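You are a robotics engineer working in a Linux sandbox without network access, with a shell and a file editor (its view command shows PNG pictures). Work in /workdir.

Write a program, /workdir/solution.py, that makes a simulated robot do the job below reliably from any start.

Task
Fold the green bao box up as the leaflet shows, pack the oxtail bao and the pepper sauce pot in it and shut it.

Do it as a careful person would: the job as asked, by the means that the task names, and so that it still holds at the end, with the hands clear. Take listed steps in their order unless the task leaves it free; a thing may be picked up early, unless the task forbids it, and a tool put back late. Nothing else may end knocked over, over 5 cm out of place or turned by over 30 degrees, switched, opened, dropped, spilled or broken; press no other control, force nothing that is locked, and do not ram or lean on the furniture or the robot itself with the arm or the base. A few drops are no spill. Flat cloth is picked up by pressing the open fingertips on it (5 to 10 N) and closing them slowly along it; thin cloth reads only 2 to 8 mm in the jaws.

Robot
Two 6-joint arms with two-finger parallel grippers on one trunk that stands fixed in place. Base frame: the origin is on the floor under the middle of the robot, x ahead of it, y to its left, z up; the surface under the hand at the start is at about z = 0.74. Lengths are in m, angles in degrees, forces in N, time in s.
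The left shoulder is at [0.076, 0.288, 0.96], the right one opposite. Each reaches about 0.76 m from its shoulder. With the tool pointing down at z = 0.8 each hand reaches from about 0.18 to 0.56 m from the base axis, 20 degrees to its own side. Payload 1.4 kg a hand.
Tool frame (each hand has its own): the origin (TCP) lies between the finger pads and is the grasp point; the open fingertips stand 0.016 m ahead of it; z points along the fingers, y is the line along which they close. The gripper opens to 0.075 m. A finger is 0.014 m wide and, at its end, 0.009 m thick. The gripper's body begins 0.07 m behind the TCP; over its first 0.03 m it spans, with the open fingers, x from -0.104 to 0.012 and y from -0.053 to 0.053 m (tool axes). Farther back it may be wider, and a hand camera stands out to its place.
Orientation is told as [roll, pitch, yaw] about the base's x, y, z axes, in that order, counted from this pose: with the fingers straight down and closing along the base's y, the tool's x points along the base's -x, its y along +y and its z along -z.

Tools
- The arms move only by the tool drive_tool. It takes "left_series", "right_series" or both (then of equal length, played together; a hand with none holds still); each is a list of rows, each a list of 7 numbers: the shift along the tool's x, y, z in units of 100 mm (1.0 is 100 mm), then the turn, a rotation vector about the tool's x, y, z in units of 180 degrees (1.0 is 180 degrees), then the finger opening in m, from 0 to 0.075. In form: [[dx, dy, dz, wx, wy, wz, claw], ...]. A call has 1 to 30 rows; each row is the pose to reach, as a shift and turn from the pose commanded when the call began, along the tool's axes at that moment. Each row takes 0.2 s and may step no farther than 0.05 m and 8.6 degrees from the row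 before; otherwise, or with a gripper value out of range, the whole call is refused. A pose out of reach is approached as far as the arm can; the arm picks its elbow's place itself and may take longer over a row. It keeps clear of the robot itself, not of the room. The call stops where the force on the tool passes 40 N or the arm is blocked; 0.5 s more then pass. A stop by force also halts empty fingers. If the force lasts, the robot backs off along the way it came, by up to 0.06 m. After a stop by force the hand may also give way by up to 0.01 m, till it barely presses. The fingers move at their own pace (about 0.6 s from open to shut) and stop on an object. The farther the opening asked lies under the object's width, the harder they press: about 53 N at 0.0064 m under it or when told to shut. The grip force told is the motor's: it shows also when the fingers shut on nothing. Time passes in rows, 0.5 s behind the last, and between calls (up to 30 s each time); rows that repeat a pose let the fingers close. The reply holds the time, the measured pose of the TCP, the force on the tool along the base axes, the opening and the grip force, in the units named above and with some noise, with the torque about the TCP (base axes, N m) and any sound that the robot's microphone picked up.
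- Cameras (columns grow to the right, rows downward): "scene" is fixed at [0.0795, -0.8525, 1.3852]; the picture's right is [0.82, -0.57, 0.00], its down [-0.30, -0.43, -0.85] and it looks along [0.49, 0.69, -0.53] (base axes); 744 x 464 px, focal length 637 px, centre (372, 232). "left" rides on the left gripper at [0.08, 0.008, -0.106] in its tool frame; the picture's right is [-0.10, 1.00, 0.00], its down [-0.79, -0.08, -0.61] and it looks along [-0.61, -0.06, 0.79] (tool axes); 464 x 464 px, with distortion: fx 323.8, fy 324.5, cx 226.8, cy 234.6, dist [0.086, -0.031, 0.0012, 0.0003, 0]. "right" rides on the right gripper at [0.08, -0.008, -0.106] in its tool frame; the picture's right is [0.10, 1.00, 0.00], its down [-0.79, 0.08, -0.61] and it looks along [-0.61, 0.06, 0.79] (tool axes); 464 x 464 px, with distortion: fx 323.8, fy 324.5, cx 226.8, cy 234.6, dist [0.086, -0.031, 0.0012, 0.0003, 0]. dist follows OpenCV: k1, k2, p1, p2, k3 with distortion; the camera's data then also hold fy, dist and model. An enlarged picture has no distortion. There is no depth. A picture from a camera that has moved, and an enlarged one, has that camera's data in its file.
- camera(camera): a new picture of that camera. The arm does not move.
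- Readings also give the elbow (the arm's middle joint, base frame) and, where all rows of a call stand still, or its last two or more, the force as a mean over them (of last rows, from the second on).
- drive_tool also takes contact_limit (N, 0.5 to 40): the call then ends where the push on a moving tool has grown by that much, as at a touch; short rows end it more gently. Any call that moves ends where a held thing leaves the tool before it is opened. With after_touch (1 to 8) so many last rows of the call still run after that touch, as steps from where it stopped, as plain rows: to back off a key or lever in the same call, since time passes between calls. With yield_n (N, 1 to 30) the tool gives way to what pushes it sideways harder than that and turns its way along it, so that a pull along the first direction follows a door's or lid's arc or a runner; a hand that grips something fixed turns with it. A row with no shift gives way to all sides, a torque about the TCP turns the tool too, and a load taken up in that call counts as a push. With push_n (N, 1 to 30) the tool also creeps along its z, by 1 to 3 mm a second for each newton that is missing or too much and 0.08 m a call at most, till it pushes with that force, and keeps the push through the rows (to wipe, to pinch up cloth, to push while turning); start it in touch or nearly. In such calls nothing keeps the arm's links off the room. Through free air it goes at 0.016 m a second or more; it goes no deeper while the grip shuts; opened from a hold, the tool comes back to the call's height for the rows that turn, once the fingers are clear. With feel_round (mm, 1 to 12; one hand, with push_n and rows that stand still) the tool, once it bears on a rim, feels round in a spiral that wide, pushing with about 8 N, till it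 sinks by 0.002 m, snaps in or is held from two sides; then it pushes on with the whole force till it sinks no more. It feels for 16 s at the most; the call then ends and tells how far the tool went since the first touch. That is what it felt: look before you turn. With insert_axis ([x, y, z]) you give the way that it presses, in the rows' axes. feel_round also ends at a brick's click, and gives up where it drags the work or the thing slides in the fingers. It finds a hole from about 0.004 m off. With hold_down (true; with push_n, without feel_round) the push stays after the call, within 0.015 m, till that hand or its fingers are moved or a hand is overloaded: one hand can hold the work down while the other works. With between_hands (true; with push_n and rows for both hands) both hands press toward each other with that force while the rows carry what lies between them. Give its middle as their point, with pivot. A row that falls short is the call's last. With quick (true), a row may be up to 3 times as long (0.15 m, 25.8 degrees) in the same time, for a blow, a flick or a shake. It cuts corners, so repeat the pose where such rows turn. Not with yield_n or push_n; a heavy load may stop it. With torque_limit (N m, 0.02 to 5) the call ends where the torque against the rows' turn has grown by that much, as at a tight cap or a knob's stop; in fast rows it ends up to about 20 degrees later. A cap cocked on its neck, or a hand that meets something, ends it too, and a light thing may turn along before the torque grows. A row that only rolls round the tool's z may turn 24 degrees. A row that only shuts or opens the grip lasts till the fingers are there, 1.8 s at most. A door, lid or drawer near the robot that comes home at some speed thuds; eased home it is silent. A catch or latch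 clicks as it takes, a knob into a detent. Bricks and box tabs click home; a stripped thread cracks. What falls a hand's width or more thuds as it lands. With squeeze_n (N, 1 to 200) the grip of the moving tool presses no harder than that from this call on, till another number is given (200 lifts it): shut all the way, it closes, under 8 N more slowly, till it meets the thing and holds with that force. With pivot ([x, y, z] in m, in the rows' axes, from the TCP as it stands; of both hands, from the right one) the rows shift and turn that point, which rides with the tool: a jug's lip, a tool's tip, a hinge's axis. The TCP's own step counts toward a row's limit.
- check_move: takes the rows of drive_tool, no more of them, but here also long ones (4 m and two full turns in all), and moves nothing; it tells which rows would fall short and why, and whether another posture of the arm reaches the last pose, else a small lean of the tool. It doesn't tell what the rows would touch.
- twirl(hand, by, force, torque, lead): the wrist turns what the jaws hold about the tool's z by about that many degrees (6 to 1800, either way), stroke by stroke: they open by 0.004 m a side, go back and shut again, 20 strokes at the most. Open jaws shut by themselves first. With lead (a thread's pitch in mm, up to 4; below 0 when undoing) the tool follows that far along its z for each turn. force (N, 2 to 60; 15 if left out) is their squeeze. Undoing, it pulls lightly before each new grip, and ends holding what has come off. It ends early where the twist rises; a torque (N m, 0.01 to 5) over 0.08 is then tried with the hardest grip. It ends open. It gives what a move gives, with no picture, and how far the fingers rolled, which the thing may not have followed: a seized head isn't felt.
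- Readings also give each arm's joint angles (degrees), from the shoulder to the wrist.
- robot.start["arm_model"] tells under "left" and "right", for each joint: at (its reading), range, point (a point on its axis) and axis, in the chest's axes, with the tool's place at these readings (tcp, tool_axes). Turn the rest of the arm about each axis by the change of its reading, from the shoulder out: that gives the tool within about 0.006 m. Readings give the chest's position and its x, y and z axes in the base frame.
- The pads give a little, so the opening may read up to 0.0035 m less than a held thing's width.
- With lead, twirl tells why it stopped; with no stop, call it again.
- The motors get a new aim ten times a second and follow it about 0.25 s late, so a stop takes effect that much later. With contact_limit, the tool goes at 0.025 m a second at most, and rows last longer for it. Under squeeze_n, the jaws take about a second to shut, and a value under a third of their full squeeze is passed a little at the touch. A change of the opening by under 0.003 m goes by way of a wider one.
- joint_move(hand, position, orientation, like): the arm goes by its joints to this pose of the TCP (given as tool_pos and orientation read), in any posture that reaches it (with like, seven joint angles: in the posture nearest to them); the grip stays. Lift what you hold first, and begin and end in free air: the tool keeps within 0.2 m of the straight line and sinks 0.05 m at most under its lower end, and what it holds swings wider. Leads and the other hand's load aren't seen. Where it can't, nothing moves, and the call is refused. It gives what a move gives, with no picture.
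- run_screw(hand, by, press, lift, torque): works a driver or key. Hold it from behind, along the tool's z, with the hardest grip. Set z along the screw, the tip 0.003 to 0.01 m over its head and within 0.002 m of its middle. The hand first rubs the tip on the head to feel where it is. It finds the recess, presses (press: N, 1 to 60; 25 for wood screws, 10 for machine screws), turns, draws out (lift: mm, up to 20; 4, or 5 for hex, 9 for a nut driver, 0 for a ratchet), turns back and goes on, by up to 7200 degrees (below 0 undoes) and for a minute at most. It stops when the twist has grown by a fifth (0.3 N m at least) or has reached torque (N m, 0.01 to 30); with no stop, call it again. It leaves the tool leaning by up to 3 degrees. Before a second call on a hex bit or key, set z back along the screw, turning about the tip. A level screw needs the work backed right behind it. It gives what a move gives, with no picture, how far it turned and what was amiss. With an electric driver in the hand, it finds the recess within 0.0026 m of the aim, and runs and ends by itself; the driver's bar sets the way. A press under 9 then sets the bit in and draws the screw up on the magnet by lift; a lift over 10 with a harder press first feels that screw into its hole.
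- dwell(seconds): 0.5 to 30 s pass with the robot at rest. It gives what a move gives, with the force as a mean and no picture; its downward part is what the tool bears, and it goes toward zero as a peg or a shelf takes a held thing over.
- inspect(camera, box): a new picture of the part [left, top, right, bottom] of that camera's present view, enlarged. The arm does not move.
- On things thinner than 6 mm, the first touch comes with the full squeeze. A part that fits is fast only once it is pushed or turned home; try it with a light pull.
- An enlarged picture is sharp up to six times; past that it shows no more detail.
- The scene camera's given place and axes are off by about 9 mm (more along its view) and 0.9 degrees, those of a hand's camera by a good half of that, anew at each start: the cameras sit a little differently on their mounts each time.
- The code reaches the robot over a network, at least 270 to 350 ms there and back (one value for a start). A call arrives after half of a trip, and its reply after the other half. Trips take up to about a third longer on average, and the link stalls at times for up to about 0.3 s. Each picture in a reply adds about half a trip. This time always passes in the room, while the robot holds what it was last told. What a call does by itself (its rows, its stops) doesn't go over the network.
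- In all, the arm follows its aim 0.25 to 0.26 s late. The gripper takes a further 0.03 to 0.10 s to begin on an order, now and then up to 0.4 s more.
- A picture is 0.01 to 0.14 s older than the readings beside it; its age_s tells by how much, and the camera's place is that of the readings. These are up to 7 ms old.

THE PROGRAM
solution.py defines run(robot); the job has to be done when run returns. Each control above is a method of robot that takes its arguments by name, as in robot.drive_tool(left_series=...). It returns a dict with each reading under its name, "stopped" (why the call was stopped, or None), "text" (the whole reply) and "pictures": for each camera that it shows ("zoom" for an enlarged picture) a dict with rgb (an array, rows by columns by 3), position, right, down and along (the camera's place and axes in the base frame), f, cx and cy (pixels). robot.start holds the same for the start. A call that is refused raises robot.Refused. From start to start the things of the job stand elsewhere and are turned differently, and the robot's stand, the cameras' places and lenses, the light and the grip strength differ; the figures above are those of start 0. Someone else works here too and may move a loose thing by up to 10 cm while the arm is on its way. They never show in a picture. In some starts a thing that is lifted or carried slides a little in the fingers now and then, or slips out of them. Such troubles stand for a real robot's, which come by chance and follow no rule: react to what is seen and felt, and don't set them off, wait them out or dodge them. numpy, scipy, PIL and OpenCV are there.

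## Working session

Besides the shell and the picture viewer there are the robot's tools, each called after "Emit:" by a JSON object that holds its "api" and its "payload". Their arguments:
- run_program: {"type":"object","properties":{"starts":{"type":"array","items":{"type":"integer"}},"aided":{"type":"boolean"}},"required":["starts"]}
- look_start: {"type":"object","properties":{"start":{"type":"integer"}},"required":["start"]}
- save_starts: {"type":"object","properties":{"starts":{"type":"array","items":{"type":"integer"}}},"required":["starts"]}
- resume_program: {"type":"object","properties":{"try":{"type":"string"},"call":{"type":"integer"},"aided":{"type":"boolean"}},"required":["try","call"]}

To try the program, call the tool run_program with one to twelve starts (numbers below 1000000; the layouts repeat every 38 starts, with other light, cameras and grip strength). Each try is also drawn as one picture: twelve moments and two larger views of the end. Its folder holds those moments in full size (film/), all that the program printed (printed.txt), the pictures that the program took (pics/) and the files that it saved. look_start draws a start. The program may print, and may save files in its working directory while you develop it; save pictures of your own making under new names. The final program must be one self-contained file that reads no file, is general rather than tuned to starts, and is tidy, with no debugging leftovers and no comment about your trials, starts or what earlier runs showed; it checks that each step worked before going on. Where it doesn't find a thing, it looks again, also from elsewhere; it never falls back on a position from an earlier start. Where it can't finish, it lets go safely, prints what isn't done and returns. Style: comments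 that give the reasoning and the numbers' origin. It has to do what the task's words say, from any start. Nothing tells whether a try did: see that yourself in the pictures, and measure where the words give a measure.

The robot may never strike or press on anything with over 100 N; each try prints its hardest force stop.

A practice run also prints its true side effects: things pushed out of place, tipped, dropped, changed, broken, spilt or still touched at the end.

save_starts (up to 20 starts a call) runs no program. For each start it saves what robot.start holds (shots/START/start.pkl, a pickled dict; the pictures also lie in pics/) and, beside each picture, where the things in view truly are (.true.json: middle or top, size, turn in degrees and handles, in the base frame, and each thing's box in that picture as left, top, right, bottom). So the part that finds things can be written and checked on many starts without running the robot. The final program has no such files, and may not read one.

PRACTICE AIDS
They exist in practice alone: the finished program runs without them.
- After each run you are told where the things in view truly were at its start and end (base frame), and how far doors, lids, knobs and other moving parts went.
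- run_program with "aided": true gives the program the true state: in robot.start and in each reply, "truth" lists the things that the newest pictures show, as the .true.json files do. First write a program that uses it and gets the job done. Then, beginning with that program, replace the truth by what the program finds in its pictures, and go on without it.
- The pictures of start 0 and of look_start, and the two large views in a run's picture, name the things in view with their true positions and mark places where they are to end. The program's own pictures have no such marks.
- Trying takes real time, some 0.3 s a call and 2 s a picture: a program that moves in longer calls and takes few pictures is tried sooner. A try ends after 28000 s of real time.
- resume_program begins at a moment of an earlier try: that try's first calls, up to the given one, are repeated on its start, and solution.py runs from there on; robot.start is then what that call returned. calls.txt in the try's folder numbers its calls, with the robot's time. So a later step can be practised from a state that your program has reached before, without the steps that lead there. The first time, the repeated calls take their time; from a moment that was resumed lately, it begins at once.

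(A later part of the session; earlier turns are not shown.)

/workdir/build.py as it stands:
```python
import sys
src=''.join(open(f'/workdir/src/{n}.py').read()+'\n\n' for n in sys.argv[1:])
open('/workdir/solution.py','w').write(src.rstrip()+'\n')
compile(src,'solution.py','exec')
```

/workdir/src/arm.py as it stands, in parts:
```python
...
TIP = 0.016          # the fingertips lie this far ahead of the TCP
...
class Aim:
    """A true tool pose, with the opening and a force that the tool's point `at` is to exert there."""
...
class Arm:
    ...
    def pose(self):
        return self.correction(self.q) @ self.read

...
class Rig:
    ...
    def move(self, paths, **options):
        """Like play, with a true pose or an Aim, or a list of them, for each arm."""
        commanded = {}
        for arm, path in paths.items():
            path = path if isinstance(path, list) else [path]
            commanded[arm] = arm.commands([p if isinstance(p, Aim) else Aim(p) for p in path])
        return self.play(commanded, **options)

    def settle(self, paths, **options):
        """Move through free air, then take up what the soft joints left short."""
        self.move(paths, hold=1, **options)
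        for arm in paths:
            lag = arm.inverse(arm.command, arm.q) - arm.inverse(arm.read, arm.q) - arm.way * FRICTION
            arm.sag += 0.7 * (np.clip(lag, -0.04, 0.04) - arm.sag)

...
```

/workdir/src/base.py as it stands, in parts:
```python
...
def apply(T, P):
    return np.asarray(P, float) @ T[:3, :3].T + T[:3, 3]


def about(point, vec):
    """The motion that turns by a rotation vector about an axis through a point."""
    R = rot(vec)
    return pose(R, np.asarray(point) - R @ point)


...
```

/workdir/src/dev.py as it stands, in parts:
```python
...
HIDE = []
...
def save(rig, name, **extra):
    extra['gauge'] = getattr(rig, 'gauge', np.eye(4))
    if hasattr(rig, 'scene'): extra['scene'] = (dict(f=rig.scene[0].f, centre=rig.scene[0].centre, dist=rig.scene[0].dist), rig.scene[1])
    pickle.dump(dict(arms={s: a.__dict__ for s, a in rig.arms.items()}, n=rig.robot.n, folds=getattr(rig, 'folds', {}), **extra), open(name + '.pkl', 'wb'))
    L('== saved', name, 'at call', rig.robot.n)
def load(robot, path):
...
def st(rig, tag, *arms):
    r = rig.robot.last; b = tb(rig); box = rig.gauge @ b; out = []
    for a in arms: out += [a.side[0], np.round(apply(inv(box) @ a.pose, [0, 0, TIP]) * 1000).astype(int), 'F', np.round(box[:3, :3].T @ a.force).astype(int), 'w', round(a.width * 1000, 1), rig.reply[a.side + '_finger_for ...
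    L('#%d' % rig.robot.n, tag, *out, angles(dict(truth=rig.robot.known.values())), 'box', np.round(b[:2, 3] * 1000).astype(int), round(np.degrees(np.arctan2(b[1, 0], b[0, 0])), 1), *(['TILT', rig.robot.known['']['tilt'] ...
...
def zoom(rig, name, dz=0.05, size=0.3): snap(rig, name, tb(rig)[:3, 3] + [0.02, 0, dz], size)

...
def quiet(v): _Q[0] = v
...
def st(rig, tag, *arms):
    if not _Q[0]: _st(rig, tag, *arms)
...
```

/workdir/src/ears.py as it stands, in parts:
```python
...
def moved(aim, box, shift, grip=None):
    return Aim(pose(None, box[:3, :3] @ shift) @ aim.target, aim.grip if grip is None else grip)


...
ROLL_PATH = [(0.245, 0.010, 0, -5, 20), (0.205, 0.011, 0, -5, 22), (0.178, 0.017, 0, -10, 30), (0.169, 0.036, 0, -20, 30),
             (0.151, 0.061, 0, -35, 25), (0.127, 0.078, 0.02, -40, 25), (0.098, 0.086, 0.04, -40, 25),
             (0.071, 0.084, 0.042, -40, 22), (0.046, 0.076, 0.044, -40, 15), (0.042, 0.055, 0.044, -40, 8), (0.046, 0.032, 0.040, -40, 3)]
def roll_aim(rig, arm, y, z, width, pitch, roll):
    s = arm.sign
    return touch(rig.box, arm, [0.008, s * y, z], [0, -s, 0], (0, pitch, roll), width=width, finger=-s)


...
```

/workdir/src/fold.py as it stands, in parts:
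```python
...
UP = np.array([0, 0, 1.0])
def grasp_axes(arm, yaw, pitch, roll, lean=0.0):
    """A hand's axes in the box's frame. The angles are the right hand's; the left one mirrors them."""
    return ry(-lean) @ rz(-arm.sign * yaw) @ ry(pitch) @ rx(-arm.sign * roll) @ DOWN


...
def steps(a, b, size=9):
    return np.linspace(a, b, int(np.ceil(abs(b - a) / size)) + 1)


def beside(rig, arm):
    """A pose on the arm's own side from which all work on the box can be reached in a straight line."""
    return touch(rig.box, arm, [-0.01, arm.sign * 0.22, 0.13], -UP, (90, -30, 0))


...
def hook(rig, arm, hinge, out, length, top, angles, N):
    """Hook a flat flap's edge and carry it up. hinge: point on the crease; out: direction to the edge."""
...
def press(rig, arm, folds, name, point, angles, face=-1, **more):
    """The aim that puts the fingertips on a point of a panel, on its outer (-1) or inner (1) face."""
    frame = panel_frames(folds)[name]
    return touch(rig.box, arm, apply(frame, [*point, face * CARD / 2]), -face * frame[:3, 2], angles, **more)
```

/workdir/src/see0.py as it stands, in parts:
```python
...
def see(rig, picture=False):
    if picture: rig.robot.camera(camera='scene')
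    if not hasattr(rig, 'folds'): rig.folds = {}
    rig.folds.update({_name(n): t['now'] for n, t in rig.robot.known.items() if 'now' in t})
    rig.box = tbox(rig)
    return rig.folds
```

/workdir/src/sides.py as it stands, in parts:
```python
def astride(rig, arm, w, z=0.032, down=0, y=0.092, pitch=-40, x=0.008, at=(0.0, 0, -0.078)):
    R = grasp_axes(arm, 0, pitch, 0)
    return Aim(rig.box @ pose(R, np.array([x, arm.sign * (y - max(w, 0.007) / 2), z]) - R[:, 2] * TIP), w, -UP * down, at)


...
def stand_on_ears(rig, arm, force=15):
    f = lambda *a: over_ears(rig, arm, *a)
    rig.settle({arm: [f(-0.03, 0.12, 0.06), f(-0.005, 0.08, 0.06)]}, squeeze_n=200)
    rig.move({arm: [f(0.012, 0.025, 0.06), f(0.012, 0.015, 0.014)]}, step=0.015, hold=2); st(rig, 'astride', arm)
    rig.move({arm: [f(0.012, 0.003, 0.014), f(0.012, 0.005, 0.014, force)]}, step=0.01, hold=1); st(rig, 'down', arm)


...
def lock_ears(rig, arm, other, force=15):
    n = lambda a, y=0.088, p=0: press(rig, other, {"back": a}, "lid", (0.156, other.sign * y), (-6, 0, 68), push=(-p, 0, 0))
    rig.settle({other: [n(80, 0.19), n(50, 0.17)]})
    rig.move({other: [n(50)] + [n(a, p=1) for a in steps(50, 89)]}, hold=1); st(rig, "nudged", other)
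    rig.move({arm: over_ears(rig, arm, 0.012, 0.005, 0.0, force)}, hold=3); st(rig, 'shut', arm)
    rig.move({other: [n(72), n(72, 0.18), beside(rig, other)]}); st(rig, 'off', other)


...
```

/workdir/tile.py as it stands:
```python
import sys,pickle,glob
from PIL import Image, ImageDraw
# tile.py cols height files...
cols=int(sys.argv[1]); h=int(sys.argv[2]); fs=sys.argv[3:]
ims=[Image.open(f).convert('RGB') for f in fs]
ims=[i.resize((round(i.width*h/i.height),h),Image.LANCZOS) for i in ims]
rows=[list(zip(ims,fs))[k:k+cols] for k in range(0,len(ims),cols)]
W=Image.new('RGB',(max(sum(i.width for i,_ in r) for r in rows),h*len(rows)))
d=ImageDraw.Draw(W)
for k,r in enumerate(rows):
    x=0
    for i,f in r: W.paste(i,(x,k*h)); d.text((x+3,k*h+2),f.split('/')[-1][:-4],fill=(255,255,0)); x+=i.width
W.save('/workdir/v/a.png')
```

```bash
cd /workdir && cat src/ears.py src/sides.py src/g2.py; cat show.sh; tail -60 runs/063*/log.txt
```

```text
def fold_front(rig):
    Lh, Rh = rig.left, rig.right
    rig.move({Lh: beside(rig, Lh), Rh: beside(rig, Rh)})
    up = hold(rig, Lh, -0.010, 0.03, 0.045, 20, (90, -38, -4), high=0.13); st(rig, 'held', Lh)
    rig.move({Rh: touch(rig.box, Rh, [-0.125, -0.12, 0.08], -UP, (90, -25, 0))})
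    hook(rig, Rh, np.array([-0.056, -0.04, 0]), (-1, 0, 0), 0.0663, 70, (90, -22, 6), 6)
    rig.move({Rh: touch(rig.box, Rh, [-0.125, -0.06, 0.02], -UP, (90, -20, -10))})
    rig.move({Lh: up}); a = see(rig, True)['front'] - 12
    up = hold(rig, Lh, 0.0, 0.2, 0.075, 20, high=0.13); st(rig, 'held', Lh)

    def f(a, push=0):
        normal = panel_frames({"front": a})["front"][:3, 2]
        angles = keyed([(15, 90, -15, -15), (60, 90, -15, -12), (150, 90, -15, -8)], a)
        return press(rig, Rh, {"front": a}, "front", (-0.056 - 0.050, -0.04), angles, push=push * normal)
    rig.move({Rh: [f(x, np.interp(x, [100, 150], [1, 6])) for x in steps(a, 150)]}, hold=1); st(rig, 'over', Rh)
    rig.robot.dwell(seconds=5)
    rig.move({Rh: [f(x) for x in steps(150, 68)] + [touch(rig.box, Rh, [-0.1, -0.06, 0.12], -UP, (90, -15, 0))]}); st(rig, 'eased', Rh)
    rig.move({Lh: up + [beside(rig, Lh)], Rh: beside(rig, Rh)})


def grip_front(rig, arm, force=18):
    frame = rig.box @ panel_frames(rig.folds)["front"]
    spot = apply(inv(rig.box) @ frame, [-0.056 - 0.055, arm.sign * 0.063, 0])
    R = ry(rig.folds["front"] - 90) @ grasp_axes(arm, 90, -37, 0)

    def f(lift, grip, N=0):
        return Aim(rig.box @ pose(R, spot - lift * R[:, 2]), grip, -N * UP, (0, 0, 0))
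    rig.settle({arm: [f(0.09, 0.035), f(0.045, 0.035)]}, squeeze_n=200)
    rig.move({arm: f(0, 0.035)}, step=0.015)
    rig.move({arm: f(0, 0.0)}, hold=3)
    rig.move({arm: f(0, 0.0, force)}, step=0.012); st(rig, 'gripped', arm)
    return [f(0, 0.0), f(0, 0.035), f(0, 0.035), f(0, 0.035), f(0.09, 0.035)]


def ear_aim(rig, arm, wall, a, z, r, angles, push=0.0, **more):
    """The aim that holds an ear at this angle with the corner of a fingertip."""
    name = "%s %s ear" % (arm.side, wall)
    far = 1 if wall == "back" else -1
    folds = {wall: rig.folds[wall], name: a}
    normal = panel_frames(folds)[name][:3, 2]
    return press(rig, arm, folds, name, (far * (0.056 + z), arm.sign * (0.0886 + r)), angles, push=push * normal, **more)


def moved(aim, box, shift, grip=None):
    return Aim(pose(None, box[:3, :3] @ shift) @ aim.target, aim.grip if grip is None else grip)


def start_back_ear(rig, arm, a, **more):
    return ear_aim(rig, arm, "back", a, 0.032, 0.040, keyed([(0, 0, 0, 64), (90, 10, -4, 70)], a), **more)


def finish_back_ear(rig, arm, a, **more):
    angles = keyed([(45, 90, -38, -18, 14), (110, 90, -36, -14, 10), (160, 90, -28, -20, 10)], a)
    return ear_aim(rig, arm, "back", a, np.interp(a, [60, 130], [0.034, 0.028]), 0.036, angles, **more)


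def on_front_ear(rig, arm, a, **more):
    r = np.interp(a, [40, 90], [0.040, 0.033])
    width = np.interp(a, [30, 75, 110, 145, 163], [0.0, 0.055, 0.050, 0.027, 0.012])
    return ear_aim(rig, arm, "front", a, 0.032, r, (90, -48, 0), width=width, finger=arm.sign, **more)


def fold_back_ear(rig, arm):
    s = arm.sign
    f = lambda a, **k: start_back_ear(rig, arm, a, **k)
    rig.settle({arm: [moved(f(-20), rig.box, [0, s * 0.07, 0.03]), moved(f(-20), rig.box, [0, s * 0.035, 0])]})
    rig.move({arm: f(-20)}); st(rig, 'behind', arm)
    rig.move({arm: [f(x, push=0.5) for x in steps(-20, 92, 12)]}, hold=1); st(rig, 'started', arm)
    rig.move({arm: [f(70), moved(f(45), rig.box, [0, s * 0.02, 0]), moved(f(45), rig.box, [-0.01, s * 0.07, 0.03])]})
    f = lambda a, **k: finish_back_ear(rig, arm, a, **k)
    rig.settle({arm: [moved(f(25), rig.box, [-0.02, s * 0.06, 0.03]), moved(f(25), rig.box, [0, s * 0.02, 0])]}); st(rig, 'again', arm)
    for a, b in ((25, 110), (110, 160)):
        rig.move({arm: [f(x, push=0.5) for x in steps(a, b, 12)]}, hold=1); st(rig, 'ear %d' % b, arm)
    rig.move({arm: [f(x) for x in steps(160, 70, 15)] + [moved(f(70), rig.box, [-0.01, s * 0.05, 0.02])]}); st(rig, 'eased', arm)


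def fold_front_ear(rig, arm):
    s = arm.sign
    f = lambda a, **k: on_front_ear(rig, arm, a, **k)
    rig.settle({arm: [moved(f(-18), rig.box, [0.02, s * 0.06, 0.05]), moved(f(-18), rig.box, [0, s * 0.04, 0])]})
    rig.move({arm: f(-18)}); st(rig, 'behind', arm)
    for a, b in ((-18, 110), (110, 163)):
        rig.move({arm: [f(x, push=0.5) for x in steps(a, b, 12)]}, hold=2); st(rig, 'ear %d' % b, arm)
    rig.move({arm: [f(x) for x in steps(163, 80, 15)] + [moved(f(80), rig.box, [0, s * 0.05, 0.04])]}); st(rig, 'eased', arm)


ROLL_PATH = [(0.245, 0.010, 0, -5, 20), (0.205, 0.011, 0, -5, 22), (0.178, 0.017, 0, -10, 30), (0.169, 0.036, 0, -20, 30),
             (0.151, 0.061, 0, -35, 25), (0.127, 0.078, 0.02, -40, 25), (0.098, 0.086, 0.04, -40, 25),
             (0.071, 0.084, 0.042, -40, 22), (0.046, 0.076, 0.044, -40, 15), (0.042, 0.055, 0.044, -40, 8), (0.046, 0.032, 0.040, -40, 3)]


def roll_aim(rig, arm, y, z, width, pitch, roll):
    s = arm.sign
    return touch(rig.box, arm, [0.008, s * y, z], [0, -s, 0], (0, pitch, roll), width=width, finger=-s)


def roll_side(rig, arm):
    s = arm.sign
    hook(rig, arm, np.array([0.0, s * 0.160, 0]), (0, s, 0), 0.0674, 75, (0, -5, -6), 4)
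    aims = [roll_aim(rig, arm, *k) for k in ROLL_PATH]
    rig.settle({arm: aims[0]})
    rig.move({arm: aims[1:]}, step=0.012, hold=1); st(rig, 'rolled', arm)


def astride(rig, arm, w, z=0.032, roll=0, down=0, y=0.092, pitch=-40, x=0.008):
    R = grasp_axes(arm, 0, pitch, roll)
    return Aim(rig.box @ pose(R, np.array([x, arm.sign * (y - max(w, 0.007) / 2), z]) - R[:, 2] * TIP), w, -UP * down, (0.012, 0, -0.07))


def nudge_back(rig, arm):
    f = lambda a, y=0.088, p=0: press(rig, arm, {"back": a}, "lid", (0.156, arm.sign * y), (-6, 0, 68), push=(-p, 0, 0))
    rig.settle({arm: [f(80, 0.19), f(50, 0.17)]})
    rig.move({arm: [f(50)] + [f(a, p=0.5) for a in steps(50, 93)]}, hold=1); st(rig, 'nudged', arm)
    rig.move({arm: [f(72), f(72, 0.18), beside(rig, arm)]}); st(rig, 'off', arm)
def astride(rig, arm, w, z=0.032, down=0, y=0.092, pitch=-40, x=0.008, at=(0.0, 0, -0.078)):
    R = grasp_axes(arm, 0, pitch, 0)
    return Aim(rig.box @ pose(R, np.array([x, arm.sign * (y - max(w, 0.007) / 2), z]) - R[:, 2] * TIP), w, -UP * down, at)


def over_ears(rig, arm, x, z, w, N=0):
    R = grasp_axes(arm, 0, -37, 0)
    return Aim(rig.box @ pose(R, np.array([x, arm.sign * 0.0886, z]) - R[:, 2] * TIP), w, -UP * N, (0.007, 0, TIP))


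def stand_on_ears(rig, arm, force=15):
    f = lambda *a: over_ears(rig, arm, *a)
    rig.settle({arm: [f(-0.03, 0.12, 0.06), f(-0.005, 0.08, 0.06)]}, squeeze_n=200)
    rig.move({arm: [f(0.012, 0.025, 0.06), f(0.012, 0.015, 0.014)]}, step=0.015, hold=2); st(rig, 'astride', arm)
    rig.move({arm: [f(0.012, 0.003, 0.014), f(0.012, 0.005, 0.014, force)]}, step=0.01, hold=1); st(rig, 'down', arm)


def nudge_front(rig, arm):
    f = lambda a, y=0.06: press(rig, arm, {"front": a}, "front", (-0.056 - 0.052, arm.sign * y), (90, -20, -12))
    rig.settle({arm: [moved(f(55), rig.box, [0, 0, 0.07]), f(55)]})
    rig.move({arm: [f(a) for a in steps(55, 97)]}, hold=1); st(rig, 'front nudged', arm)
    rig.move({arm: [f(65), moved(f(65), rig.box, [0, 0, 0.07]), beside(rig, arm)]})


def lock_ears(rig, arm, other, force=15):
    n = lambda a, y=0.088, p=0: press(rig, other, {"back": a}, "lid", (0.156, other.sign * y), (-6, 0, 68), push=(-p, 0, 0))
    rig.settle({other: [n(80, 0.19), n(50, 0.17)]})
    rig.move({other: [n(50)] + [n(a, p=1) for a in steps(50, 89)]}, hold=1); st(rig, "nudged", other)
    rig.move({arm: over_ears(rig, arm, 0.012, 0.005, 0.0, force)}, hold=3); st(rig, 'shut', arm)
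    rig.move({other: [n(72), n(72, 0.18), beside(rig, other)]}); st(rig, 'off', other)


def raise_side(rig, arm):
    s = arm.sign
    hook(rig, arm, np.array([0.0, s * 0.160, 0]), (0, s, 0), 0.0674, 75, (0, -5, -6), 4)
    aims = [roll_aim(rig, arm, *k) for k in ROLL_PATH]
    rig.settle({arm: aims[0]})
    rig.move({arm: aims[1:7] + [roll_aim(rig, arm, 0.088, 0.075, 0.04, -40, 25)]}, step=0.012, hold=1); st(rig, 'raised', arm)
    rig.move({arm: [aims[5], roll_aim(rig, arm, 0.19, 0.07, 0.02, -35, 25), beside(rig, arm)]}); st(rig, 'left', arm)


def roll_side(rig, arm):
    aims = [roll_aim(rig, arm, *k) for k in ROLL_PATH]
    rig.settle({arm: [roll_aim(rig, arm, 0.19, 0.06, 0.02, -35, 25)]})
    for k, aim in enumerate(aims[4:]):
        rig.move({arm: aim}, step=0.012); st(rig, 'roll %d' % k, arm)


def on_outer(rig, arm, a, r=0.055, width=0.0, **more):
    name = arm.side + " outer"
    angles = keyed([(15, 0, -10, 35), (45, 0, -20, 35), (90, 0, -30, 30)], a)
    return press(rig, arm, {name: a}, name, (0.005, arm.sign * (0.0907 + r)), angles, **more)


def roll_side(rig, arm):
    s = arm.sign
    hook(rig, arm, np.array([0.0, s * 0.160, 0]), (0, s, 0), 0.0674, 68, (0, -5, -6), 4)
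    aims = [roll_aim(rig, arm, *k) for k in ROLL_PATH]
    rig.settle({arm: aims[0]})
    rig.move({arm: aims[1:5]}, step=0.012, hold=1); st(rig, 'lifted', arm)
    rig.move({arm: [roll_aim(rig, arm, 0.18, 0.045, 0, -20, 30), roll_aim(rig, arm, 0.19, 0.012, 0, -10, 35)]}, hold=1); st(rig, 'let go', arm)
    rig.move({arm: on_outer(rig, arm, 14, 0.06)}, step=0.012); st(rig, 'under', arm)
    rig.move({arm: [on_outer(rig, arm, a) for a in steps(20, 94)]}, hold=1); st(rig, 'up', arm)
    rig.move({arm: [on_outer(rig, arm, 70), roll_aim(rig, arm, 0.14, 0.06, 0.02, -35, 25)]}, hold=1); st(rig, 'back', arm)
    for k, aim in enumerate(aims[5:]):
        rig.move({arm: aim}, step=0.012); st(rig, 'roll %d' % k, arm)
@guarded
def run(robot):
    rig, d = load(robot, '051_start0/ears'); Lh, Rh = rig.left, rig.right
    see(rig, True); quiet(True); HIDE.extend(['wing'])
    P = d['up'][0]['target']; Q = pose(None, (0.03, 0, 0)) @ P
    rig.move({Rh: [Aim(P, 0.0, -UP * 1), Aim(Q, 0.0, (2, 0, -1)), Aim(Q, 0.0)]}, step=0.01, hold=1); see(rig); st(rig, 'moved', Rh)
    Q2 = about(apply(rig.box, [-0.056, 0, 0]), np.radians([0, 9, 0])) @ Q
    rig.move({Rh: Aim(Q2, 0.0, -UP * 8, (0, 0, 0))}, hold=2); see(rig); st(rig, 'erect', Rh); rig.move({Rh: Aim(Q2, 0.0)}); Q = Q2
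    rig.move({Rh: [Aim(Q, 0.035)] * 3 + [Aim(pose(None, -Q[:3, 2] * 0.09) @ Q), beside(rig, Rh)]})
    see(rig, True); stand_on_ears(rig, Rh); see(rig, True); lock_ears(rig, Rh, Lh); see(rig, True); save(rig, 'held'); quiet(False); st(rig, 'held')
    arm = Lh; HIDE.append('right'); roll_side(rig, arm); see(rig); st(rig, 'rolled', arm); save(rig, 'rolled')
    if rig.folds['left outer'] < 80: return
    g = lambda *a, **k: astride(rig, arm, *a, **k)
    def do(tag, path, **k):
        rig.move({arm: path}, step=0.01, **dict(dict(hold=3), **k)); see(rig); st(rig, tag, arm)
    do('25mm', [g(0.025, 0.025)])
    do('14mm', [g(0.014, 0.025)])
    do('8mm', [g(0.008, 0.025)])
    do('3mm', [g(0.003, 0.025)])
    do('open', [g(0.016, 0.025)])
    do('low', [g(0.016, 0.018, pitch=-48, x=0.035)])
    for N in (8, 16, 24):
        do('down%d' % N, [g(0.012, 0.011, N, pitch=-48, x=0.035)])
    do('8mm', [g(0.008, 0.011, 24, pitch=-48, x=0.035)])
    do('2mm', [g(0.002, 0.011, 24, pitch=-48, x=0.035)])
    do('ease', [g(0.004, 0.014, 3, pitch=-48, x=0.035)])
    do('open', [g(0.03, 0.022, pitch=-48, x=0.035)])
#!/bin/bash
# show.sh cols height : log of the last run, and its snapshots tiled into v/a.png
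cd /workdir; R=$(ls -d runs/*|tail -1); echo $R; cut -c1-230 $R/log.txt $R/printed.txt
rm -f v/a.png; if ls $R/s_* >/dev/null 2>&1; then python3 tile.py ${1:-3} ${2:-330} $R/s_*; fi
resume left off by [0.0004, 0.3455]
resume right off by [0.0014, 0.4178]
== saved held at call 251
#251 held bw=91 fw=85 lbe=82 lfe=89 rbe=88 rfe=88 box [407, -3] 1.9
#255 caught l [4, 233, 15] F [0, 3, 0] w 0.0 38.5 bw=91 fw=85 lbe=82 lfe=89 liw=4 low=3 box [407, -3] 1.9
#256 carried l [4, 198, 62] F [-4, 6, -1] w 0.0 38.9 bw=91 fw=85 lbe=82 lfe=89 liw=38 box [407, -3] 1.9
#257 let go l [4, 240, 62] F [1, 0, 0] w 0.0 39.3 bw=91 fw=85 lbe=82 lfe=89 liw=14 box [407, -3] 1.9
#259 lifted l [14, 166, 56] F [2, 1, -1] w 0.0 38.5 bw=91 fw=85 lbe=82 lfe=89 liw=50 low=13 box [407, -3] 2.2
#260 let go l [7, 203, 12] F [-1, 3, 4] w 0.0 39.1 bw=91 fw=85 lbe=82 lfe=89 liw=35 box [408, -3] 2.2
#261 under l [2, 168, 5] F [2, 4, -1] w 0.0 38.6 bw=91 fw=85 lbe=82 lfe=89 liw=47 low=3 box [408, -3] 1.9
#262 up l [4, 151, 33] F [-1, 10, 2] w 0.0 38.5 bw=90 fw=85 lbe=84 lfe=90 liw=23 low=25 box [411, -7] 0.8
#263 back l [6, 166, 51] F [1, 0, 0] w 19.6 0.0 bw=90 fw=85 lbe=84 lfe=89 liw=21 low=23 box [411, -8] 0.8
#264 roll 0 l [6, 150, 71] F [4, 1, -2] w 19.6 0.1 bw=90 fw=85 lbe=84 lfe=89 liw=27 low=23 box [411, -7] 0.8
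#265 roll 1 l [10, 130, 76] F [2, 1, -1] w 39.9 0.0 bw=90 fw=85 lbe=84 lfe=89 liw=32 low=23 box [411, -7] 0.8
#266 roll 2 l [10, 105, 76] F [-1, 1, 1] w 41.8 0.5 bw=90 fw=85 lbe=83 lfe=89 liw=32 low=18 box [411, -7] 0.8
#267 roll 3 l [9, 82, 71] F [-1, 1, -1] w 43.8 0.7 bw=90 fw=85 lbe=83 lfe=89 liw=36 low=18 box [411, -7] 0.8
#268 roll 4 l [10, 77, 56] F [-2, 1, 1] w 43.8 0.1 bw=90 fw=85 lbe=86 lfe=89 liw=40 low=15 box [411, -7] 0.8
#269 roll 5 l [8, 78, 36] F [-1, 2, 1] w 39.7 0.1 bw=90 fw=85 lbe=90 lfe=90 liw=44 low=8 box [411, -7] 1.0
#269 rolled l [8, 78, 36] F [-1, 2, 1] w 39.7 0.1 bw=90 fw=85 lbe=90 lfe=90 liw=44 low=8 box [411, -7] 1.0
== saved rolled at call 269
```

```bash
cd /workdir && cat > src/g2.py <<'EOF'
@guarded
def run(robot):
    rig, d = load(robot, '051_start0/ears'); Lh, Rh = rig.left, rig.right
    see(rig, True); quiet(True); HIDE.extend(['wing'])
    P = d['up'][0]['target']; Q = pose(None, (0.03, 0, 0)) @ P
    rig.move({Rh: [Aim(P, 0.0, -UP * 1), Aim(Q, 0.0, (2, 0, -1)), Aim(Q, 0.0)]}, step=0.01, hold=1); see(rig); st(rig, 'moved', Rh)
    Q2 = about(apply(rig.box, [-0.056, 0, 0]), np.radians([0, 9, 0])) @ Q
    rig.move({Rh: Aim(Q2, 0.0, -UP * 8, (0, 0, 0))}, hold=2); see(rig); st(rig, 'erect', Rh); rig.move({Rh: Aim(Q2, 0.0)}); Q = Q2
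    rig.move({Rh: [Aim(Q, 0.035)] * 3 + [Aim(pose(None, -Q[:3, 2] * 0.09) @ Q), beside(rig, Rh)]})
    see(rig, True); stand_on_ears(rig, Rh); see(rig, True); save(rig, 'stood'); quiet(False); st(rig, 'stood'); HIDE.append('right')
    arm = Lh; s = 1
    hook(rig, arm, np.array([0.0, s * 0.160, 0]), (0, s, 0), 0.0674, 75, (0, -5, -6), 4)
    aims = [roll_aim(rig, arm, *k) for k in ROLL_PATH]
    rig.settle({arm: aims[0]})
    rig.move({arm: aims[1:4]}, step=0.012, hold=1); st(rig, 'lifted', arm)
    rig.move({arm: aims[4:7] + [roll_aim(rig, arm, 0.088, 0.075, 0.04, -40, 25)]}, step=0.012, hold=3); st(rig, 'raised', arm)
    rig.move({arm: [aims[5], roll_aim(rig, arm, 0.19, 0.07, 0.02, -35, 25), roll_aim(rig, arm, 0.24, 0.09, 0.0, -20, 25)]}); see(rig, True); st(rig, 'left', arm)
    lock_ears(rig, Rh, Lh); see(rig, True); st(rig, 'locked'); save(rig, 'held')
    rig.settle({arm: [roll_aim(rig, arm, 0.23, 0.05, 0.0, -20, 25), roll_aim(rig, arm, 0.18, 0.04, 0.0, -20, 30)]})
    rig.move({arm: aims[4:7]}, step=0.012); st(rig, 'up', arm)
    rig.move({arm: aims[7:]}, step=0.012, hold=1); see(rig); st(rig, 'rolled', arm); save(rig, 'rolled')
    if rig.folds['left outer'] < 80: return
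    g = lambda *a, **k: astride(rig, arm, *a, **k)
    def do(tag, path, **k):
        rig.move({arm: path}, step=0.01, **dict(dict(hold=3), **k)); see(rig); st(rig, tag, arm)
    do('25mm', [g(0.025, 0.025)])
    do('14mm', [g(0.014, 0.025)])
    do('8mm', [g(0.008, 0.025)])
    do('3mm', [g(0.003, 0.025)])
    do('open', [g(0.016, 0.025)])
    do('low', [g(0.016, 0.018, pitch=-48, x=0.035)])
    for N in (8, 16, 24):
        do('down%d' % N, [g(0.012, 0.011, N, pitch=-48, x=0.035)])
    do('8mm', [g(0.008, 0.011, 24, pitch=-48, x=0.035)])
    do('2mm', [g(0.002, 0.011, 24, pitch=-48, x=0.035)])
    do('ease', [g(0.004, 0.014, 3, pitch=-48, x=0.035)])
    do('open', [g(0.03, 0.022, pitch=-48, x=0.035)])
EOF
python3 build.py base model vision0 arm calib dev see0 fold move walls ears sides g2
```

```text
(no output)
```

Emit:
{"api": "resume_program", "payload": {"try": "051_start0", "call": 236, "aided": true}}

```text
start 0: the program ran to its end; ended at 637 s after 43 calls; force stops 0; side effects: bao box is still touched; bao box right front ear is still touched; bao box right back ear is still touched; bao box right side is still touched; bao box left side is still touched; bao box left inner is still touched; picture: runs/064_start0/film.png
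truly, at the start (base frame, m): green bao box middle [0.37, -0.074, 0.741], turned -84.0 degrees; oxtail bao middle [0.436, 0.278, 0.761], turned 51.0 degrees; green bao box inside top [0.374, -0.074, 0.742], turned -84.0 degrees; pepper sauce pot middle [0.504, -0.331, 0.756], turned -177.0 degrees; green bao box left wall top middle [0.354, 0.085, 0.741], turned to 0.0 degrees (shut 90.0, open 0.0); green bao box left outer wall middle [0.358, 0.049, 0.741], turned to -0.0 degrees (shut 90.0, open 0.0); green bao box left inner wall middle [0.351, 0.12, 0.741], turned to 0.0 degrees (shut 90.0, open 0.0); green bao box left front ear middle [0.272, 0.029, 0.741], turned to -0.0 degrees (shut 90.0, open 0.0); green bao box left back ear middle [0.446, 0.047, 0.741], turned to 0.0 degrees (shut 90.0, open 0.0); green bao box right wall top middle [0.387, -0.234, 0.741], turned to 0.0 degrees (shut 90.0, open 0.0); green bao box right inner wall middle [0.39, -0.269, 0.741], turned to 0.0 degrees (shut 90.0, open 0.0); green bao box right outer wall middle [0.383, -0.198, 0.741], turned to -0.0 degrees (shut 90.0, open 0.0); green bao box right front ear middle [0.294, -0.196, 0.741], turned to -0.0 degrees (shut 90.0, open 0.0); green bao box front wall middle [0.282, -0.083, 0.741], turned to 0.0 degrees (shut 90.0, open 0.0); green bao box right back ear middle [0.469, -0.178, 0.741], turned to 0.0 degrees (shut 90.0, open 0.0); green bao box back wall middle [0.46, -0.065, 0.741], turned to -0.0 degrees (shut 90.0, open 0.0)
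truly, at the end (base frame, m): green bao box middle [0.41, -0.002, 0.741], turned -89.0 degrees; green bao box inside top [0.414, -0.002, 0.742], turned -89.0 degrees; pepper sauce pot middle [0.362, -0.425, 0.756], turned -177.0 degrees; green bao box left back ear middle [0.44, 0.087, 0.773], turned to 89.4 degrees (shut 90.0, open 0.0); green bao box left inner wall middle [0.409, 0.074, 0.78], turned to 102.1 degrees (shut 90.0, open 0.0); green bao box left outer wall middle [0.408, 0.09, 0.775], turned to 89.0 degrees (shut 90.0, open 0.0); green bao box right back ear middle [0.444, -0.09, 0.774], turned to 89.9 degrees (shut 90.0, open 0.0); green bao box right front ear middle [0.378, -0.091, 0.775], turned to 89.9 degrees (shut 90.0, open 0.0); green bao box right outer wall middle [0.413, -0.126, 0.741], turned to -0.1 degrees (shut 90.0, open 0.0); green bao box left front ear middle [0.375, 0.086, 0.775], turned to 89.4 degrees (shut 90.0, open 0.0); green bao box right wall top middle [0.414, -0.162, 0.741], turned to 0.2 degrees (shut 90.0, open 0.0); green bao box back wall middle [0.467, -0.001, 0.775], turned to 88.8 degrees (shut 90.0, open 0.0); green bao box front wall middle [0.351, -0.003, 0.774], turned to 85.0 degrees (shut 90.0, open 0.0); green bao box left lid wing middle [0.466, 0.107, 0.864], turned to -0.0 degrees (shut 90.0, open 0.0); green bao box right inner wall middle [0.414, -0.197, 0.741], turned to 0.2 degrees (shut 90.0, open 0.0); green bao box right lid wing middle [0.471, -0.108, 0.864], turned to 0.2 degrees (shut 90.0, open 0.0)
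truly, parts that move: green bao box left wall top turns from 90 (shut) to 0 (open) degrees: 0 at the start, 0 to 75 on the way, 56.7 at the end; green bao box left outer wall turns from 90 (shut) to 0 (open) degrees: -0 at the start, -3 to 90.4 on the way, 89 at the end; green bao box left inner wall turns from 90 (shut) to 0 (open) degrees: 0 at the start, 0 to 134.4 on the way, 102.1 at the end; green bao box left front ear turns from 90 (shut) to 0 (open) degrees: -0 at the start, -0 to 90 on the way, 89.4 at the end; green bao box left back ear turns from 90 (shut) to 0 (open) degrees: 0 at the start, 0 to 90 on the way, 89.4 at the end; green bao box right wall top turns from 90 (shut) to 0 (open) degrees: 0 at the start, 0 to 0.3 on the way, 0.2 at the end; green bao box right inner wall turns from 90 (shut) to 0 (open) degrees: 0 at the start, 0 to 0.2 on the way, 0.2 at the end; green bao box right outer wall turns from 90 (shut) to 0 (open) degrees: -0 at the start, -0.6 to 1.9 on the way, -0.1 at the end
```

```bash
cd /workdir && ./show.sh
```

```text
runs/064_start0
resume left off by [0.0004, 0.3455]
resume right off by [0.0014, 0.4178]
== saved stood at call 246
#246 stood bw=82 fw=85 lbe=82 lfe=89 rbe=77 rfe=88 box [407, -1] 2.1
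#250 caught l [4, 232, 15] F [1, 4, -1] w 0.0 39.2 bw=82 fw=85 lbe=82 lfe=89 liw=5 box [407, -1] 2.2
#251 carried l [3, 190, 68] F [-1, 5, 1] w 0.0 39.2 bw=81 fw=85 lbe=82 lfe=89 liw=48 low=-3 box [407, -2] 1.8 TILT 2
#252 let go l [3, 236, 67] F [1, 0, 0] w 0.0 38.9 bw=81 fw=85 lbe=82 lfe=89 liw=20 box [407, -2] 1.8
#254 lifted l [13, 181, 33] F [0, 1, 0] w 0.0 39.1 bw=81 fw=85 lbe=82 lfe=89 liw=47 low=5 box [407, -2] 1.8
#255 raised l [18, 110, 72] F [-2, 2, 3] w 40.3 0.0 bw=80 fw=85 lbe=86 lfe=89 liw=66 low=72 box [407, -2] 1.8
#257 left l [9, 248, 87] F [-3, -1, 0] w 0.2 40.3 bw=80 fw=85 lbe=86 lfe=89 liw=33 low=34 lwt=11 box [407, -2] 1.8
#259 nudged l [64, 88, 98] F [2, 1, -1] w 0.2 40.2 bw=89 fw=85 lbe=84 lfe=89 liw=33 low=31 lwt=11 box [407, -2] 1.9
#260 shut r [7, -92, 3] F [-5, -3, 17] w 1.1 52.7 bw=89 fw=85 lbe=83 lfe=89 liw=33 low=31 lwt=11 box [406, -2] 2.5
#261 off l [-7, 214, 134] F [0, -1, 0] w 0.2 40.8 bw=89 fw=85 lbe=83 lfe=89 liw=33 low=31 lwt=11 box [407, -2] 2.2
#262 locked bw=89 fw=85 lbe=83 lfe=89 liw=33 low=31 lwt=11 box [407, -2] 2.2
== saved held at call 262
#264 up l [17, 126, 75] F [-4, 2, 1] w 40.2 0.0 bw=89 fw=85 lbe=88 lfe=89 liw=43 low=73 lwt=16 box [407, -2] 2.3
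#265 rolled l [15, 72, 35] F [0, 1, 1] w 40.3 0.0 bw=89 fw=85 lbe=90 lfe=89 liw=115 low=89 lwt=24 box [407, -2] 2.5
== saved rolled at call 265
#266 25mm l [13, 78, 28] F [0, 2, 1] w 24.6 1.0 bw=89 fw=85 lbe=90 lfe=90 liw=134 low=90 lwt=22 box [407, -2] 2.5
#267 14mm l [13, 85, 27] F [1, 0, 0] w 14.2 1.8 bw=89 fw=85 lbe=90 lfe=90 liw=131 low=90 lwt=38 box [407, -2] 2.5
#268 8mm l [13, 88, 26] F [2, -2, -1] w 8.4 1.3 bw=89 fw=85 lbe=90 lfe=90 liw=126 low=90 lwt=51 box [407, -2] 2.6
#269 3mm l [12, 88, 26] F [2, 0, 0] w 5.4 21.7 bw=89 fw=85 lbe=90 lfe=90 liw=127 low=90 lwt=53 box [407, -2] 2.6
#270 open l [10, 83, 26] F [-1, 2, 0] w 15.5 0.8 bw=89 fw=85 lbe=90 lfe=90 liw=125 low=90 lwt=43 box [407, -1] 2.5
#271 low l [32, 85, 15] F [-1, 1, 1] w 15.5 0.2 bw=89 fw=85 lbe=90 lfe=90 liw=129 low=90 lwt=42 box [407, -1] 2.2
   #272 drive_tool stopped in row 8 (left hand): the held thing left the tool; the commanded pose is now the measured one {'stopped in row 8 (left hand)': 'the held thing left the tool; the commanded pose is now the measured one'}
#273 down8 l [31, 87, 13] F [-2, 1, 12] w 11.8 1.7 bw=89 fw=85 lbe=90 lfe=90 liw=116 low=90 lwt=58 box [410, -2] 1.6
#274 down16 l [30, 87, 9] F [-5, 1, 21] w 11.9 2.0 bw=89 fw=85 lbe=90 lfe=90 liw=102 low=90 lwt=74 box [410, -2] 1.6
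#275 down24 l [27, 88, 6] F [-4, 1, 27] w 11.9 2.0 bw=89 fw=85 lbe=90 lfe=90 liw=102 low=90 lwt=74 box [410, -2] 1.3
#276 8mm l [28, 89, 7] F [-5, 0, 28] w 8.5 12.3 bw=89 fw=85 lbe=90 lfe=90 liw=106 low=90 lwt=73 box [410, -2] 1.3
#277 2mm l [28, 89, 7] F [-5, 0, 28] w 8.1 11.8 bw=89 fw=85 lbe=90 lfe=90 liw=106 low=90 lwt=73 box [410, -2] 1.2
#278 ease l [32, 89, 11] F [-2, 1, 2] w 5.9 22.2 bw=89 fw=85 lbe=90 lfe=90 liw=105 low=90 lwt=75 box [410, -2] 1.2
#279 open l [33, 77, 18] F [0, 1, -2] w 30.1 0.2 bw=89 fw=85 lbe=89 lfe=89 liw=102 low=89 lwt=57 box [410, -2] 1.2
```

```bash
cd /workdir && python3 - <<'EOF'
s=open('/workdir/src/g2.py').read()
i=s.index("    do('8mm', [g(0.008, 0.025)])")
s=s[:i]+'''    P = dict(pitch=-48, x=0.035)
    do('low', [g(0.014, 0.018, **P)])
    do('shut', [g(0.0, 0.016, **P)], squeeze_n=6, hold=8)
    for N in (8, 14, 20, 26):
        do('down%d' % N, [g(0.0, 0.012, N, **P)])
    do('squeeze', [g(0.0, 0.012, 26, **P)], squeeze_n=30, hold=6)
    do('squeeze', [g(0.0, 0.012, 26, **P)], squeeze_n=200, hold=6)
    do('soft', [g(0.0, 0.012, 26, **P)], squeeze_n=5, hold=6)
    zoom(rig, 'pressed', 0.04, 0.16)
    do('ease', [g(0.0, 0.014, 3, **P)])
    do('open', [g(0.03, 0.022, **P)])
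'''
open('/workdir/src/g2.py','w').write(s)
EOF
python3 build.py base model vision0 arm calib dev see0 fold move walls ears sides g2
```

```text
(no output)
```

Emit:
{"api": "resume_program", "payload": {"try": "051_start0", "call": 236, "aided": true}}

```text
start 0: the program ran to its end; ended at 636 s after 43 calls; force stops 0; side effects: bao box is still touched; bao box right front ear is still touched; bao box right back ear is still touched; bao box right side is still touched; bao box left side is still touched; picture: runs/065_start0/film.png
truly, at the start (base frame, m): green bao box middle [0.37, -0.074, 0.741], turned -84.0 degrees; oxtail bao middle [0.436, 0.278, 0.761], turned 51.0 degrees; green bao box inside top [0.374, -0.074, 0.742], turned -84.0 degrees; pepper sauce pot middle [0.504, -0.331, 0.756], turned -177.0 degrees; green bao box left wall top middle [0.354, 0.085, 0.741], turned to 0.0 degrees (shut 90.0, open 0.0); green bao box left outer wall middle [0.358, 0.049, 0.741], turned to -0.0 degrees (shut 90.0, open 0.0); green bao box left inner wall middle [0.351, 0.12, 0.741], turned to 0.0 degrees (shut 90.0, open 0.0); green bao box left front ear middle [0.272, 0.029, 0.741], turned to -0.0 degrees (shut 90.0, open 0.0); green bao box left back ear middle [0.446, 0.047, 0.741], turned to 0.0 degrees (shut 90.0, open 0.0); green bao box right wall top middle [0.387, -0.234, 0.741], turned to 0.0 degrees (shut 90.0, open 0.0); green bao box right inner wall middle [0.39, -0.269, 0.741], turned to 0.0 degrees (shut 90.0, open 0.0); green bao box right outer wall middle [0.383, -0.198, 0.741], turned to -0.0 degrees (shut 90.0, open 0.0); green bao box right front ear middle [0.294, -0.196, 0.741], turned to -0.0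 degrees (shut 90.0, open 0.0); green bao box front wall middle [0.282, -0.083, 0.741], turned to 0.0 degrees (shut 90.0, open 0.0); green bao box right back ear middle [0.469, -0.178, 0.741], turned to 0.0 degrees (shut 90.0, open 0.0); green bao box back wall middle [0.46, -0.065, 0.741], turned to -0.0 degrees (shut 90.0, open 0.0)
truly, at the end (base frame, m): green bao box middle [0.409, -0.005, 0.741], turned -89.0 degrees; green bao box inside top [0.413, -0.005, 0.742], turned -89.0 degrees; pepper sauce pot middle [0.362, -0.425, 0.756], turned -177.0 degrees; green bao box left back ear middle [0.439, 0.084, 0.774], turned to 89.5 degrees (shut 90.0, open 0.0); green bao box left inner wall middle [0.408, 0.081, 0.775], turned to 92.9 degrees (shut 90.0, open 0.0); green bao box left outer wall middle [0.407, 0.086, 0.775], turned to 89.6 degrees (shut 90.0, open 0.0); green bao box right back ear middle [0.442, -0.093, 0.773], turned to 89.1 degrees (shut 90.0, open 0.0); green bao box right front ear middle [0.376, -0.094, 0.775], turned to 89.3 degrees (shut 90.0, open 0.0); green bao box right outer wall middle [0.41, -0.129, 0.741], turned to 0.0 degrees (shut 90.0, open 0.0); green bao box left wall top middle [0.407, 0.084, 0.808], turned to 86.5 degrees (shut 90.0, open 0.0); green bao box left front ear middle [0.374, 0.083, 0.775], turned to 89.5 degrees (shut 90.0, open 0.0); green bao box right wall top middle [0.411, -0.165, 0.741], turned to 0.0 degrees (shut 90.0, open 0.0); green bao box back wall middle [0.466, -0.004, 0.775], turned to 88.5 degrees (shut 90.0, open 0.0); green bao box left lid wing middle [0.464, 0.103, 0.864], turned to 2.3 degrees (shut 90.0, open 0.0); green bao box right inner wall middle [0.411, -0.201, 0.741], turned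 to 0.1 degrees (shut 90.0, open 0.0); green bao box front wall middle [0.35, -0.006, 0.774], turned to 85.1 degrees (shut 90.0, open 0.0)
truly, parts that move: green bao box left wall top turns from 90 (shut) to 0 (open) degrees: 0 at the start, 0 to 87.6 on the way, 86.5 at the end; green bao box left outer wall turns from 90 (shut) to 0 (open) degrees: -0 at the start, -2.8 to 90.4 on the way, 89.6 at the end; green bao box left inner wall turns from 90 (shut) to 0 (open) degrees: 0 at the start, 0 to 133.2 on the way, 92.9 at the end; green bao box left front ear turns from 90 (shut) to 0 (open) degrees: -0 at the start, -0 to 90 on the way, 89.5 at the end; green bao box left back ear turns from 90 (shut) to 0 (open) degrees: 0 at the start, 0 to 90 on the way, 89.5 at the end; green bao box right wall top turns from 90 (shut) to 0 (open) degrees: 0 at the start, 0 to 0.1 on the way, 0 at the end; green bao box right inner wall turns from 90 (shut) to 0 (open) degrees: 0 at the start, 0 to 0.2 on the way, 0.1 at the end; green bao box right outer wall turns from 90 (shut) to 0 (open) degrees: -0 at the start, -0 to 1.7 on the way, 0 at the end
```

```bash
cd /workdir && ./show.sh 1 600 | tail -22
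```

```text
#259 nudged l [64, 88, 99] F [1, 0, 0] w 0.0 40.5 bw=89 fw=85 lbe=83 lfe=89 liw=33 low=33 lwt=12 box [406, -5] 1.7
#260 shut r [9, -91, 4] F [-4, -3, 16] w 1.2 53.5 bw=88 fw=85 lbe=83 lfe=89 liw=33 low=33 lwt=12 l=2 box [406, -5] 1.7
#261 off l [-8, 213, 134] F [3, 0, 0] w 0.0 40.4 bw=88 fw=85 lbe=83 lfe=89 liw=33 low=33 lwt=12 box [406, -4] 1.7
#262 locked bw=88 fw=85 lbe=83 lfe=89 liw=33 low=33 lwt=12 box [406, -4] 1.7
== saved held at call 262
#264 up l [16, 125, 76] F [-2, 2, 0] w 40.0 0.0 bw=88 fw=85 lbe=88 lfe=89 liw=40 low=74 lwt=15 box [406, -4] 1.6
#265 rolled l [14, 71, 36] F [0, 1, 1] w 40.1 0.3 bw=88 fw=85 lbe=89 lfe=89 liw=114 low=89 lwt=25 box [407, -4] 1.6
== saved rolled at call 265
#266 25mm l [13, 79, 29] F [-1, 2, 1] w 25.4 0.1 bw=88 fw=85 lbe=90 lfe=90 liw=133 low=90 lwt=23 box [407, -4] 1.6
#267 14mm l [13, 84, 27] F [2, -1, 0] w 14.6 0.7 bw=88 fw=85 lbe=90 lfe=90 liw=130 low=90 lwt=39 box [407, -4] 1.6
#268 low l [30, 86, 17] F [-2, 0, 2] w 13.9 1.9 bw=88 fw=85 lbe=90 lfe=90 liw=130 low=90 lwt=42 box [408, -5] 1.0
#269 shut l [31, 89, 15] F [-2, -1, 2] w 5.9 9.0 bw=88 fw=85 lbe=90 lfe=90 liw=125 low=90 lwt=54 box [408, -5] 1.0
#270 down8 l [31, 90, 13] F [-6, 1, 12] w 6.0 8.3 bw=88 fw=85 lbe=90 lfe=90 liw=124 low=90 lwt=56 box [408, -5] 1.0
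#271 down14 l [30, 89, 11] F [-5, 2, 17] w 6.0 8.2 bw=88 fw=85 lbe=90 lfe=90 liw=122 low=90 lwt=57 box [408, -5] 1.0
   #272 drive_tool None {'heard': 'click, click'}
#272 down20 l [30, 89, 9] F [-3, 0, 22] w 6.6 4.8 bw=88 fw=85 lbe=90 lfe=90 liw=93 low=90 lwt=88 box [408, -5] 1.0
#273 down26 l [28, 91, 6] F [-4, 0, 26] w 6.6 4.5 bw=88 fw=85 lbe=90 lfe=90 liw=93 low=90 lwt=88 box [408, -5] 1.0
#274 squeeze l [28, 91, 7] F [-4, 0, 26] w 5.8 29.4 bw=88 fw=85 lbe=90 lfe=90 liw=93 low=90 lwt=88 box [408, -5] 1.0
#275 squeeze l [28, 91, 7] F [-4, 0, 26] w 5.6 53.0 bw=88 fw=85 lbe=90 lfe=90 liw=93 low=90 lwt=88 box [409, -5] 1.0
#276 soft l [28, 90, 7] F [-4, 0, 25] w 6.2 9.1 bw=88 fw=85 lbe=90 lfe=90 liw=93 low=90 lwt=88 box [409, -5] 1.0
#278 ease l [32, 89, 11] F [-2, 0, 2] w 6.5 6.0 bw=88 fw=85 lbe=90 lfe=90 liw=93 low=90 lwt=88 box [409, -5] 1.0
#279 open l [35, 77, 21] F [1, 0, -1] w 29.4 0.6 bw=88 fw=85 lbe=90 lfe=90 liw=93 low=90 lwt=86 box [409, -5] 1.0
```

```bash
cd /workdir && cat > src/sides.py <<'EOF'
def astride(rig, arm, w, z=0.032, down=0, y=0.092, pitch=-40, x=0.008, at=(0.0, 0, -0.078)):
    R = grasp_axes(arm, 0, pitch, 0)
    return Aim(rig.box @ pose(R, np.array([x, arm.sign * (y - max(w, 0.007) / 2), z]) - R[:, 2] * TIP), w, -UP * down, at)


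def over_ears(rig, arm, x, z, w, N=0):
    R = grasp_axes(arm, 0, -37, 0)
    return Aim(rig.box @ pose(R, np.array([x, arm.sign * 0.0886, z]) - R[:, 2] * TIP), w, -UP * N, (0.007, 0, TIP))


def stand_on_ears(rig, arm, force=15, there=False):
    f = lambda *a: over_ears(rig, arm, *a)
    if not there:
        rig.settle({arm: [f(-0.03, 0.12, 0.06), f(-0.005, 0.08, 0.06)]}, squeeze_n=200)
    rig.move({arm: [f(0.012, 0.025, 0.03 if there else 0.06), f(0.012, 0.015, 0.014)]}, step=0.015, hold=2, squeeze_n=200); st(rig, 'astride', arm)
    rig.move({arm: [f(0.012, 0.003, 0.014), f(0.012, 0.005, 0.014, force)]}, step=0.01, hold=1); st(rig, 'down', arm)


def leave_wall(rig, arm):
    f = lambda *a: over_ears(rig, arm, *a)
    rig.move({arm: [f(0.012, 0.012, 0.012), f(0.012, 0.025, 0.05), f(0.012, 0.025, 0.05), f(-0.005, 0.08, 0.05), f(-0.03, 0.12, 0.05), beside(rig, arm)]}, squeeze_n=200)


def nudge_front(rig, arm):
    f = lambda a, y=0.06: press(rig, arm, {"front": a}, "front", (-0.056 - 0.052, arm.sign * y), (90, -20, -12))
    rig.settle({arm: [moved(f(55), rig.box, [0, 0, 0.07]), f(55)]})
    rig.move({arm: [f(a) for a in steps(55, 97)]}, hold=1); st(rig, 'front nudged', arm)
    rig.move({arm: [f(65), moved(f(65), rig.box, [0, 0, 0.07]), beside(rig, arm)]})


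def lock_ears(rig, arm, other, force=15):
    n = lambda a, y=0.088, p=0: press(rig, other, {"back": a}, "lid", (0.156, other.sign * y), (-6, 0, 68), push=(-p, 0, 0))
    rig.settle({other: [n(80, 0.19), n(50, 0.17)]})
    rig.move({other: [n(50)] + [n(a, p=1) for a in steps(50, 89)]}, hold=1); st(rig, "nudged", other)
    rig.move({arm: over_ears(rig, arm, 0.012, 0.005, 0.0, force)}, hold=3); st(rig, 'shut', arm)
    rig.move({other: [n(72), n(72, 0.18), beside(rig, other)]}); st(rig, 'off', other)


def raise_side(rig, arm):
    s = arm.sign
    hook(rig, arm, np.array([0.0, s * 0.160, 0]), (0, s, 0), 0.0674, 75, (0, -5, -6), 4)
    aims = [roll_aim(rig, arm, *k) for k in ROLL_PATH]
    rig.settle({arm: aims[0]})
    rig.move({arm: aims[1:7] + [roll_aim(rig, arm, 0.088, 0.075, 0.04, -40, 25)]}, step=0.012, hold=3); st(rig, 'raised', arm)
    rig.move({arm: [aims[5], roll_aim(rig, arm, 0.19, 0.07, 0.02, -35, 25), roll_aim(rig, arm, 0.24, 0.09, 0.0, -20, 25)]}); st(rig, 'left', arm)


def roll_side(rig, arm):
    aims = [roll_aim(rig, arm, *k) for k in ROLL_PATH]
    rig.settle({arm: [roll_aim(rig, arm, 0.23, 0.05, 0.0, -20, 25), roll_aim(rig, arm, 0.18, 0.04, 0.0, -20, 30)]})
    rig.move({arm: aims[4:]}, step=0.012, hold=1); see(rig); st(rig, 'rolled', arm)
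    g = lambda *a, **k: astride(rig, arm, *a, **k)
    P = dict(pitch=-48, x=0.035)
    rig.move({arm: [g(0.025, 0.025), g(0.025, 0.025), g(0.014, 0.025), g(0.014, 0.025), g(0.014, 0.018, **P)]}, step=0.01, hold=1); st(rig, 'low', arm)
    rig.move({arm: g(0.0, 0.016, **P)}, hold=8, squeeze_n=6); st(rig, 'shut', arm)
    for N in (12, 20, 26):
        rig.move({arm: g(0.0, 0.012, N, **P)}, step=0.01, hold=2); st(rig, 'down', arm)
        if "click" in rig.reply.get("heard", ""):
            break
    rig.move({arm: [g(0.0, 0.014, 3, **P), g(0.03, 0.022, **P)]}, step=0.01, hold=2, squeeze_n=200); see(rig); st(rig, 'open', arm)
EOF
python3 - <<'EOF'
s=open('/workdir/src/g2.py').read()
i=s.index("    see(rig, True); stand_on_ears")
s=s[:i]+'''    see(rig, True); stand_on_ears(rig, Rh); see(rig, True)
    raise_side(rig, Lh); lock_ears(rig, Rh, Lh); see(rig, True); roll_side(rig, Lh); quiet(False)
    stand_on_ears(rig, Lh, there=True); leave_wall(rig, Rh); see(rig, True); st(rig, 'one side'); save(rig, 'one'); HIDE.append('left')
    raise_side(rig, Rh); lock_ears(rig, Lh, Rh); see(rig, True); roll_side(rig, Rh)
    leave_wall(rig, Rh); leave_wall(rig, Lh); see(rig, True); HIDE.clear(); st(rig, 'both'); zoom(rig, 'both', 0.08, 0.35); save(rig, 'both')
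'''
open('/workdir/src/g2.py','w').write(s)
EOF
python3 build.py base model vision0 arm calib dev see0 fold move walls ears sides g2
```

```text
(no output)
```

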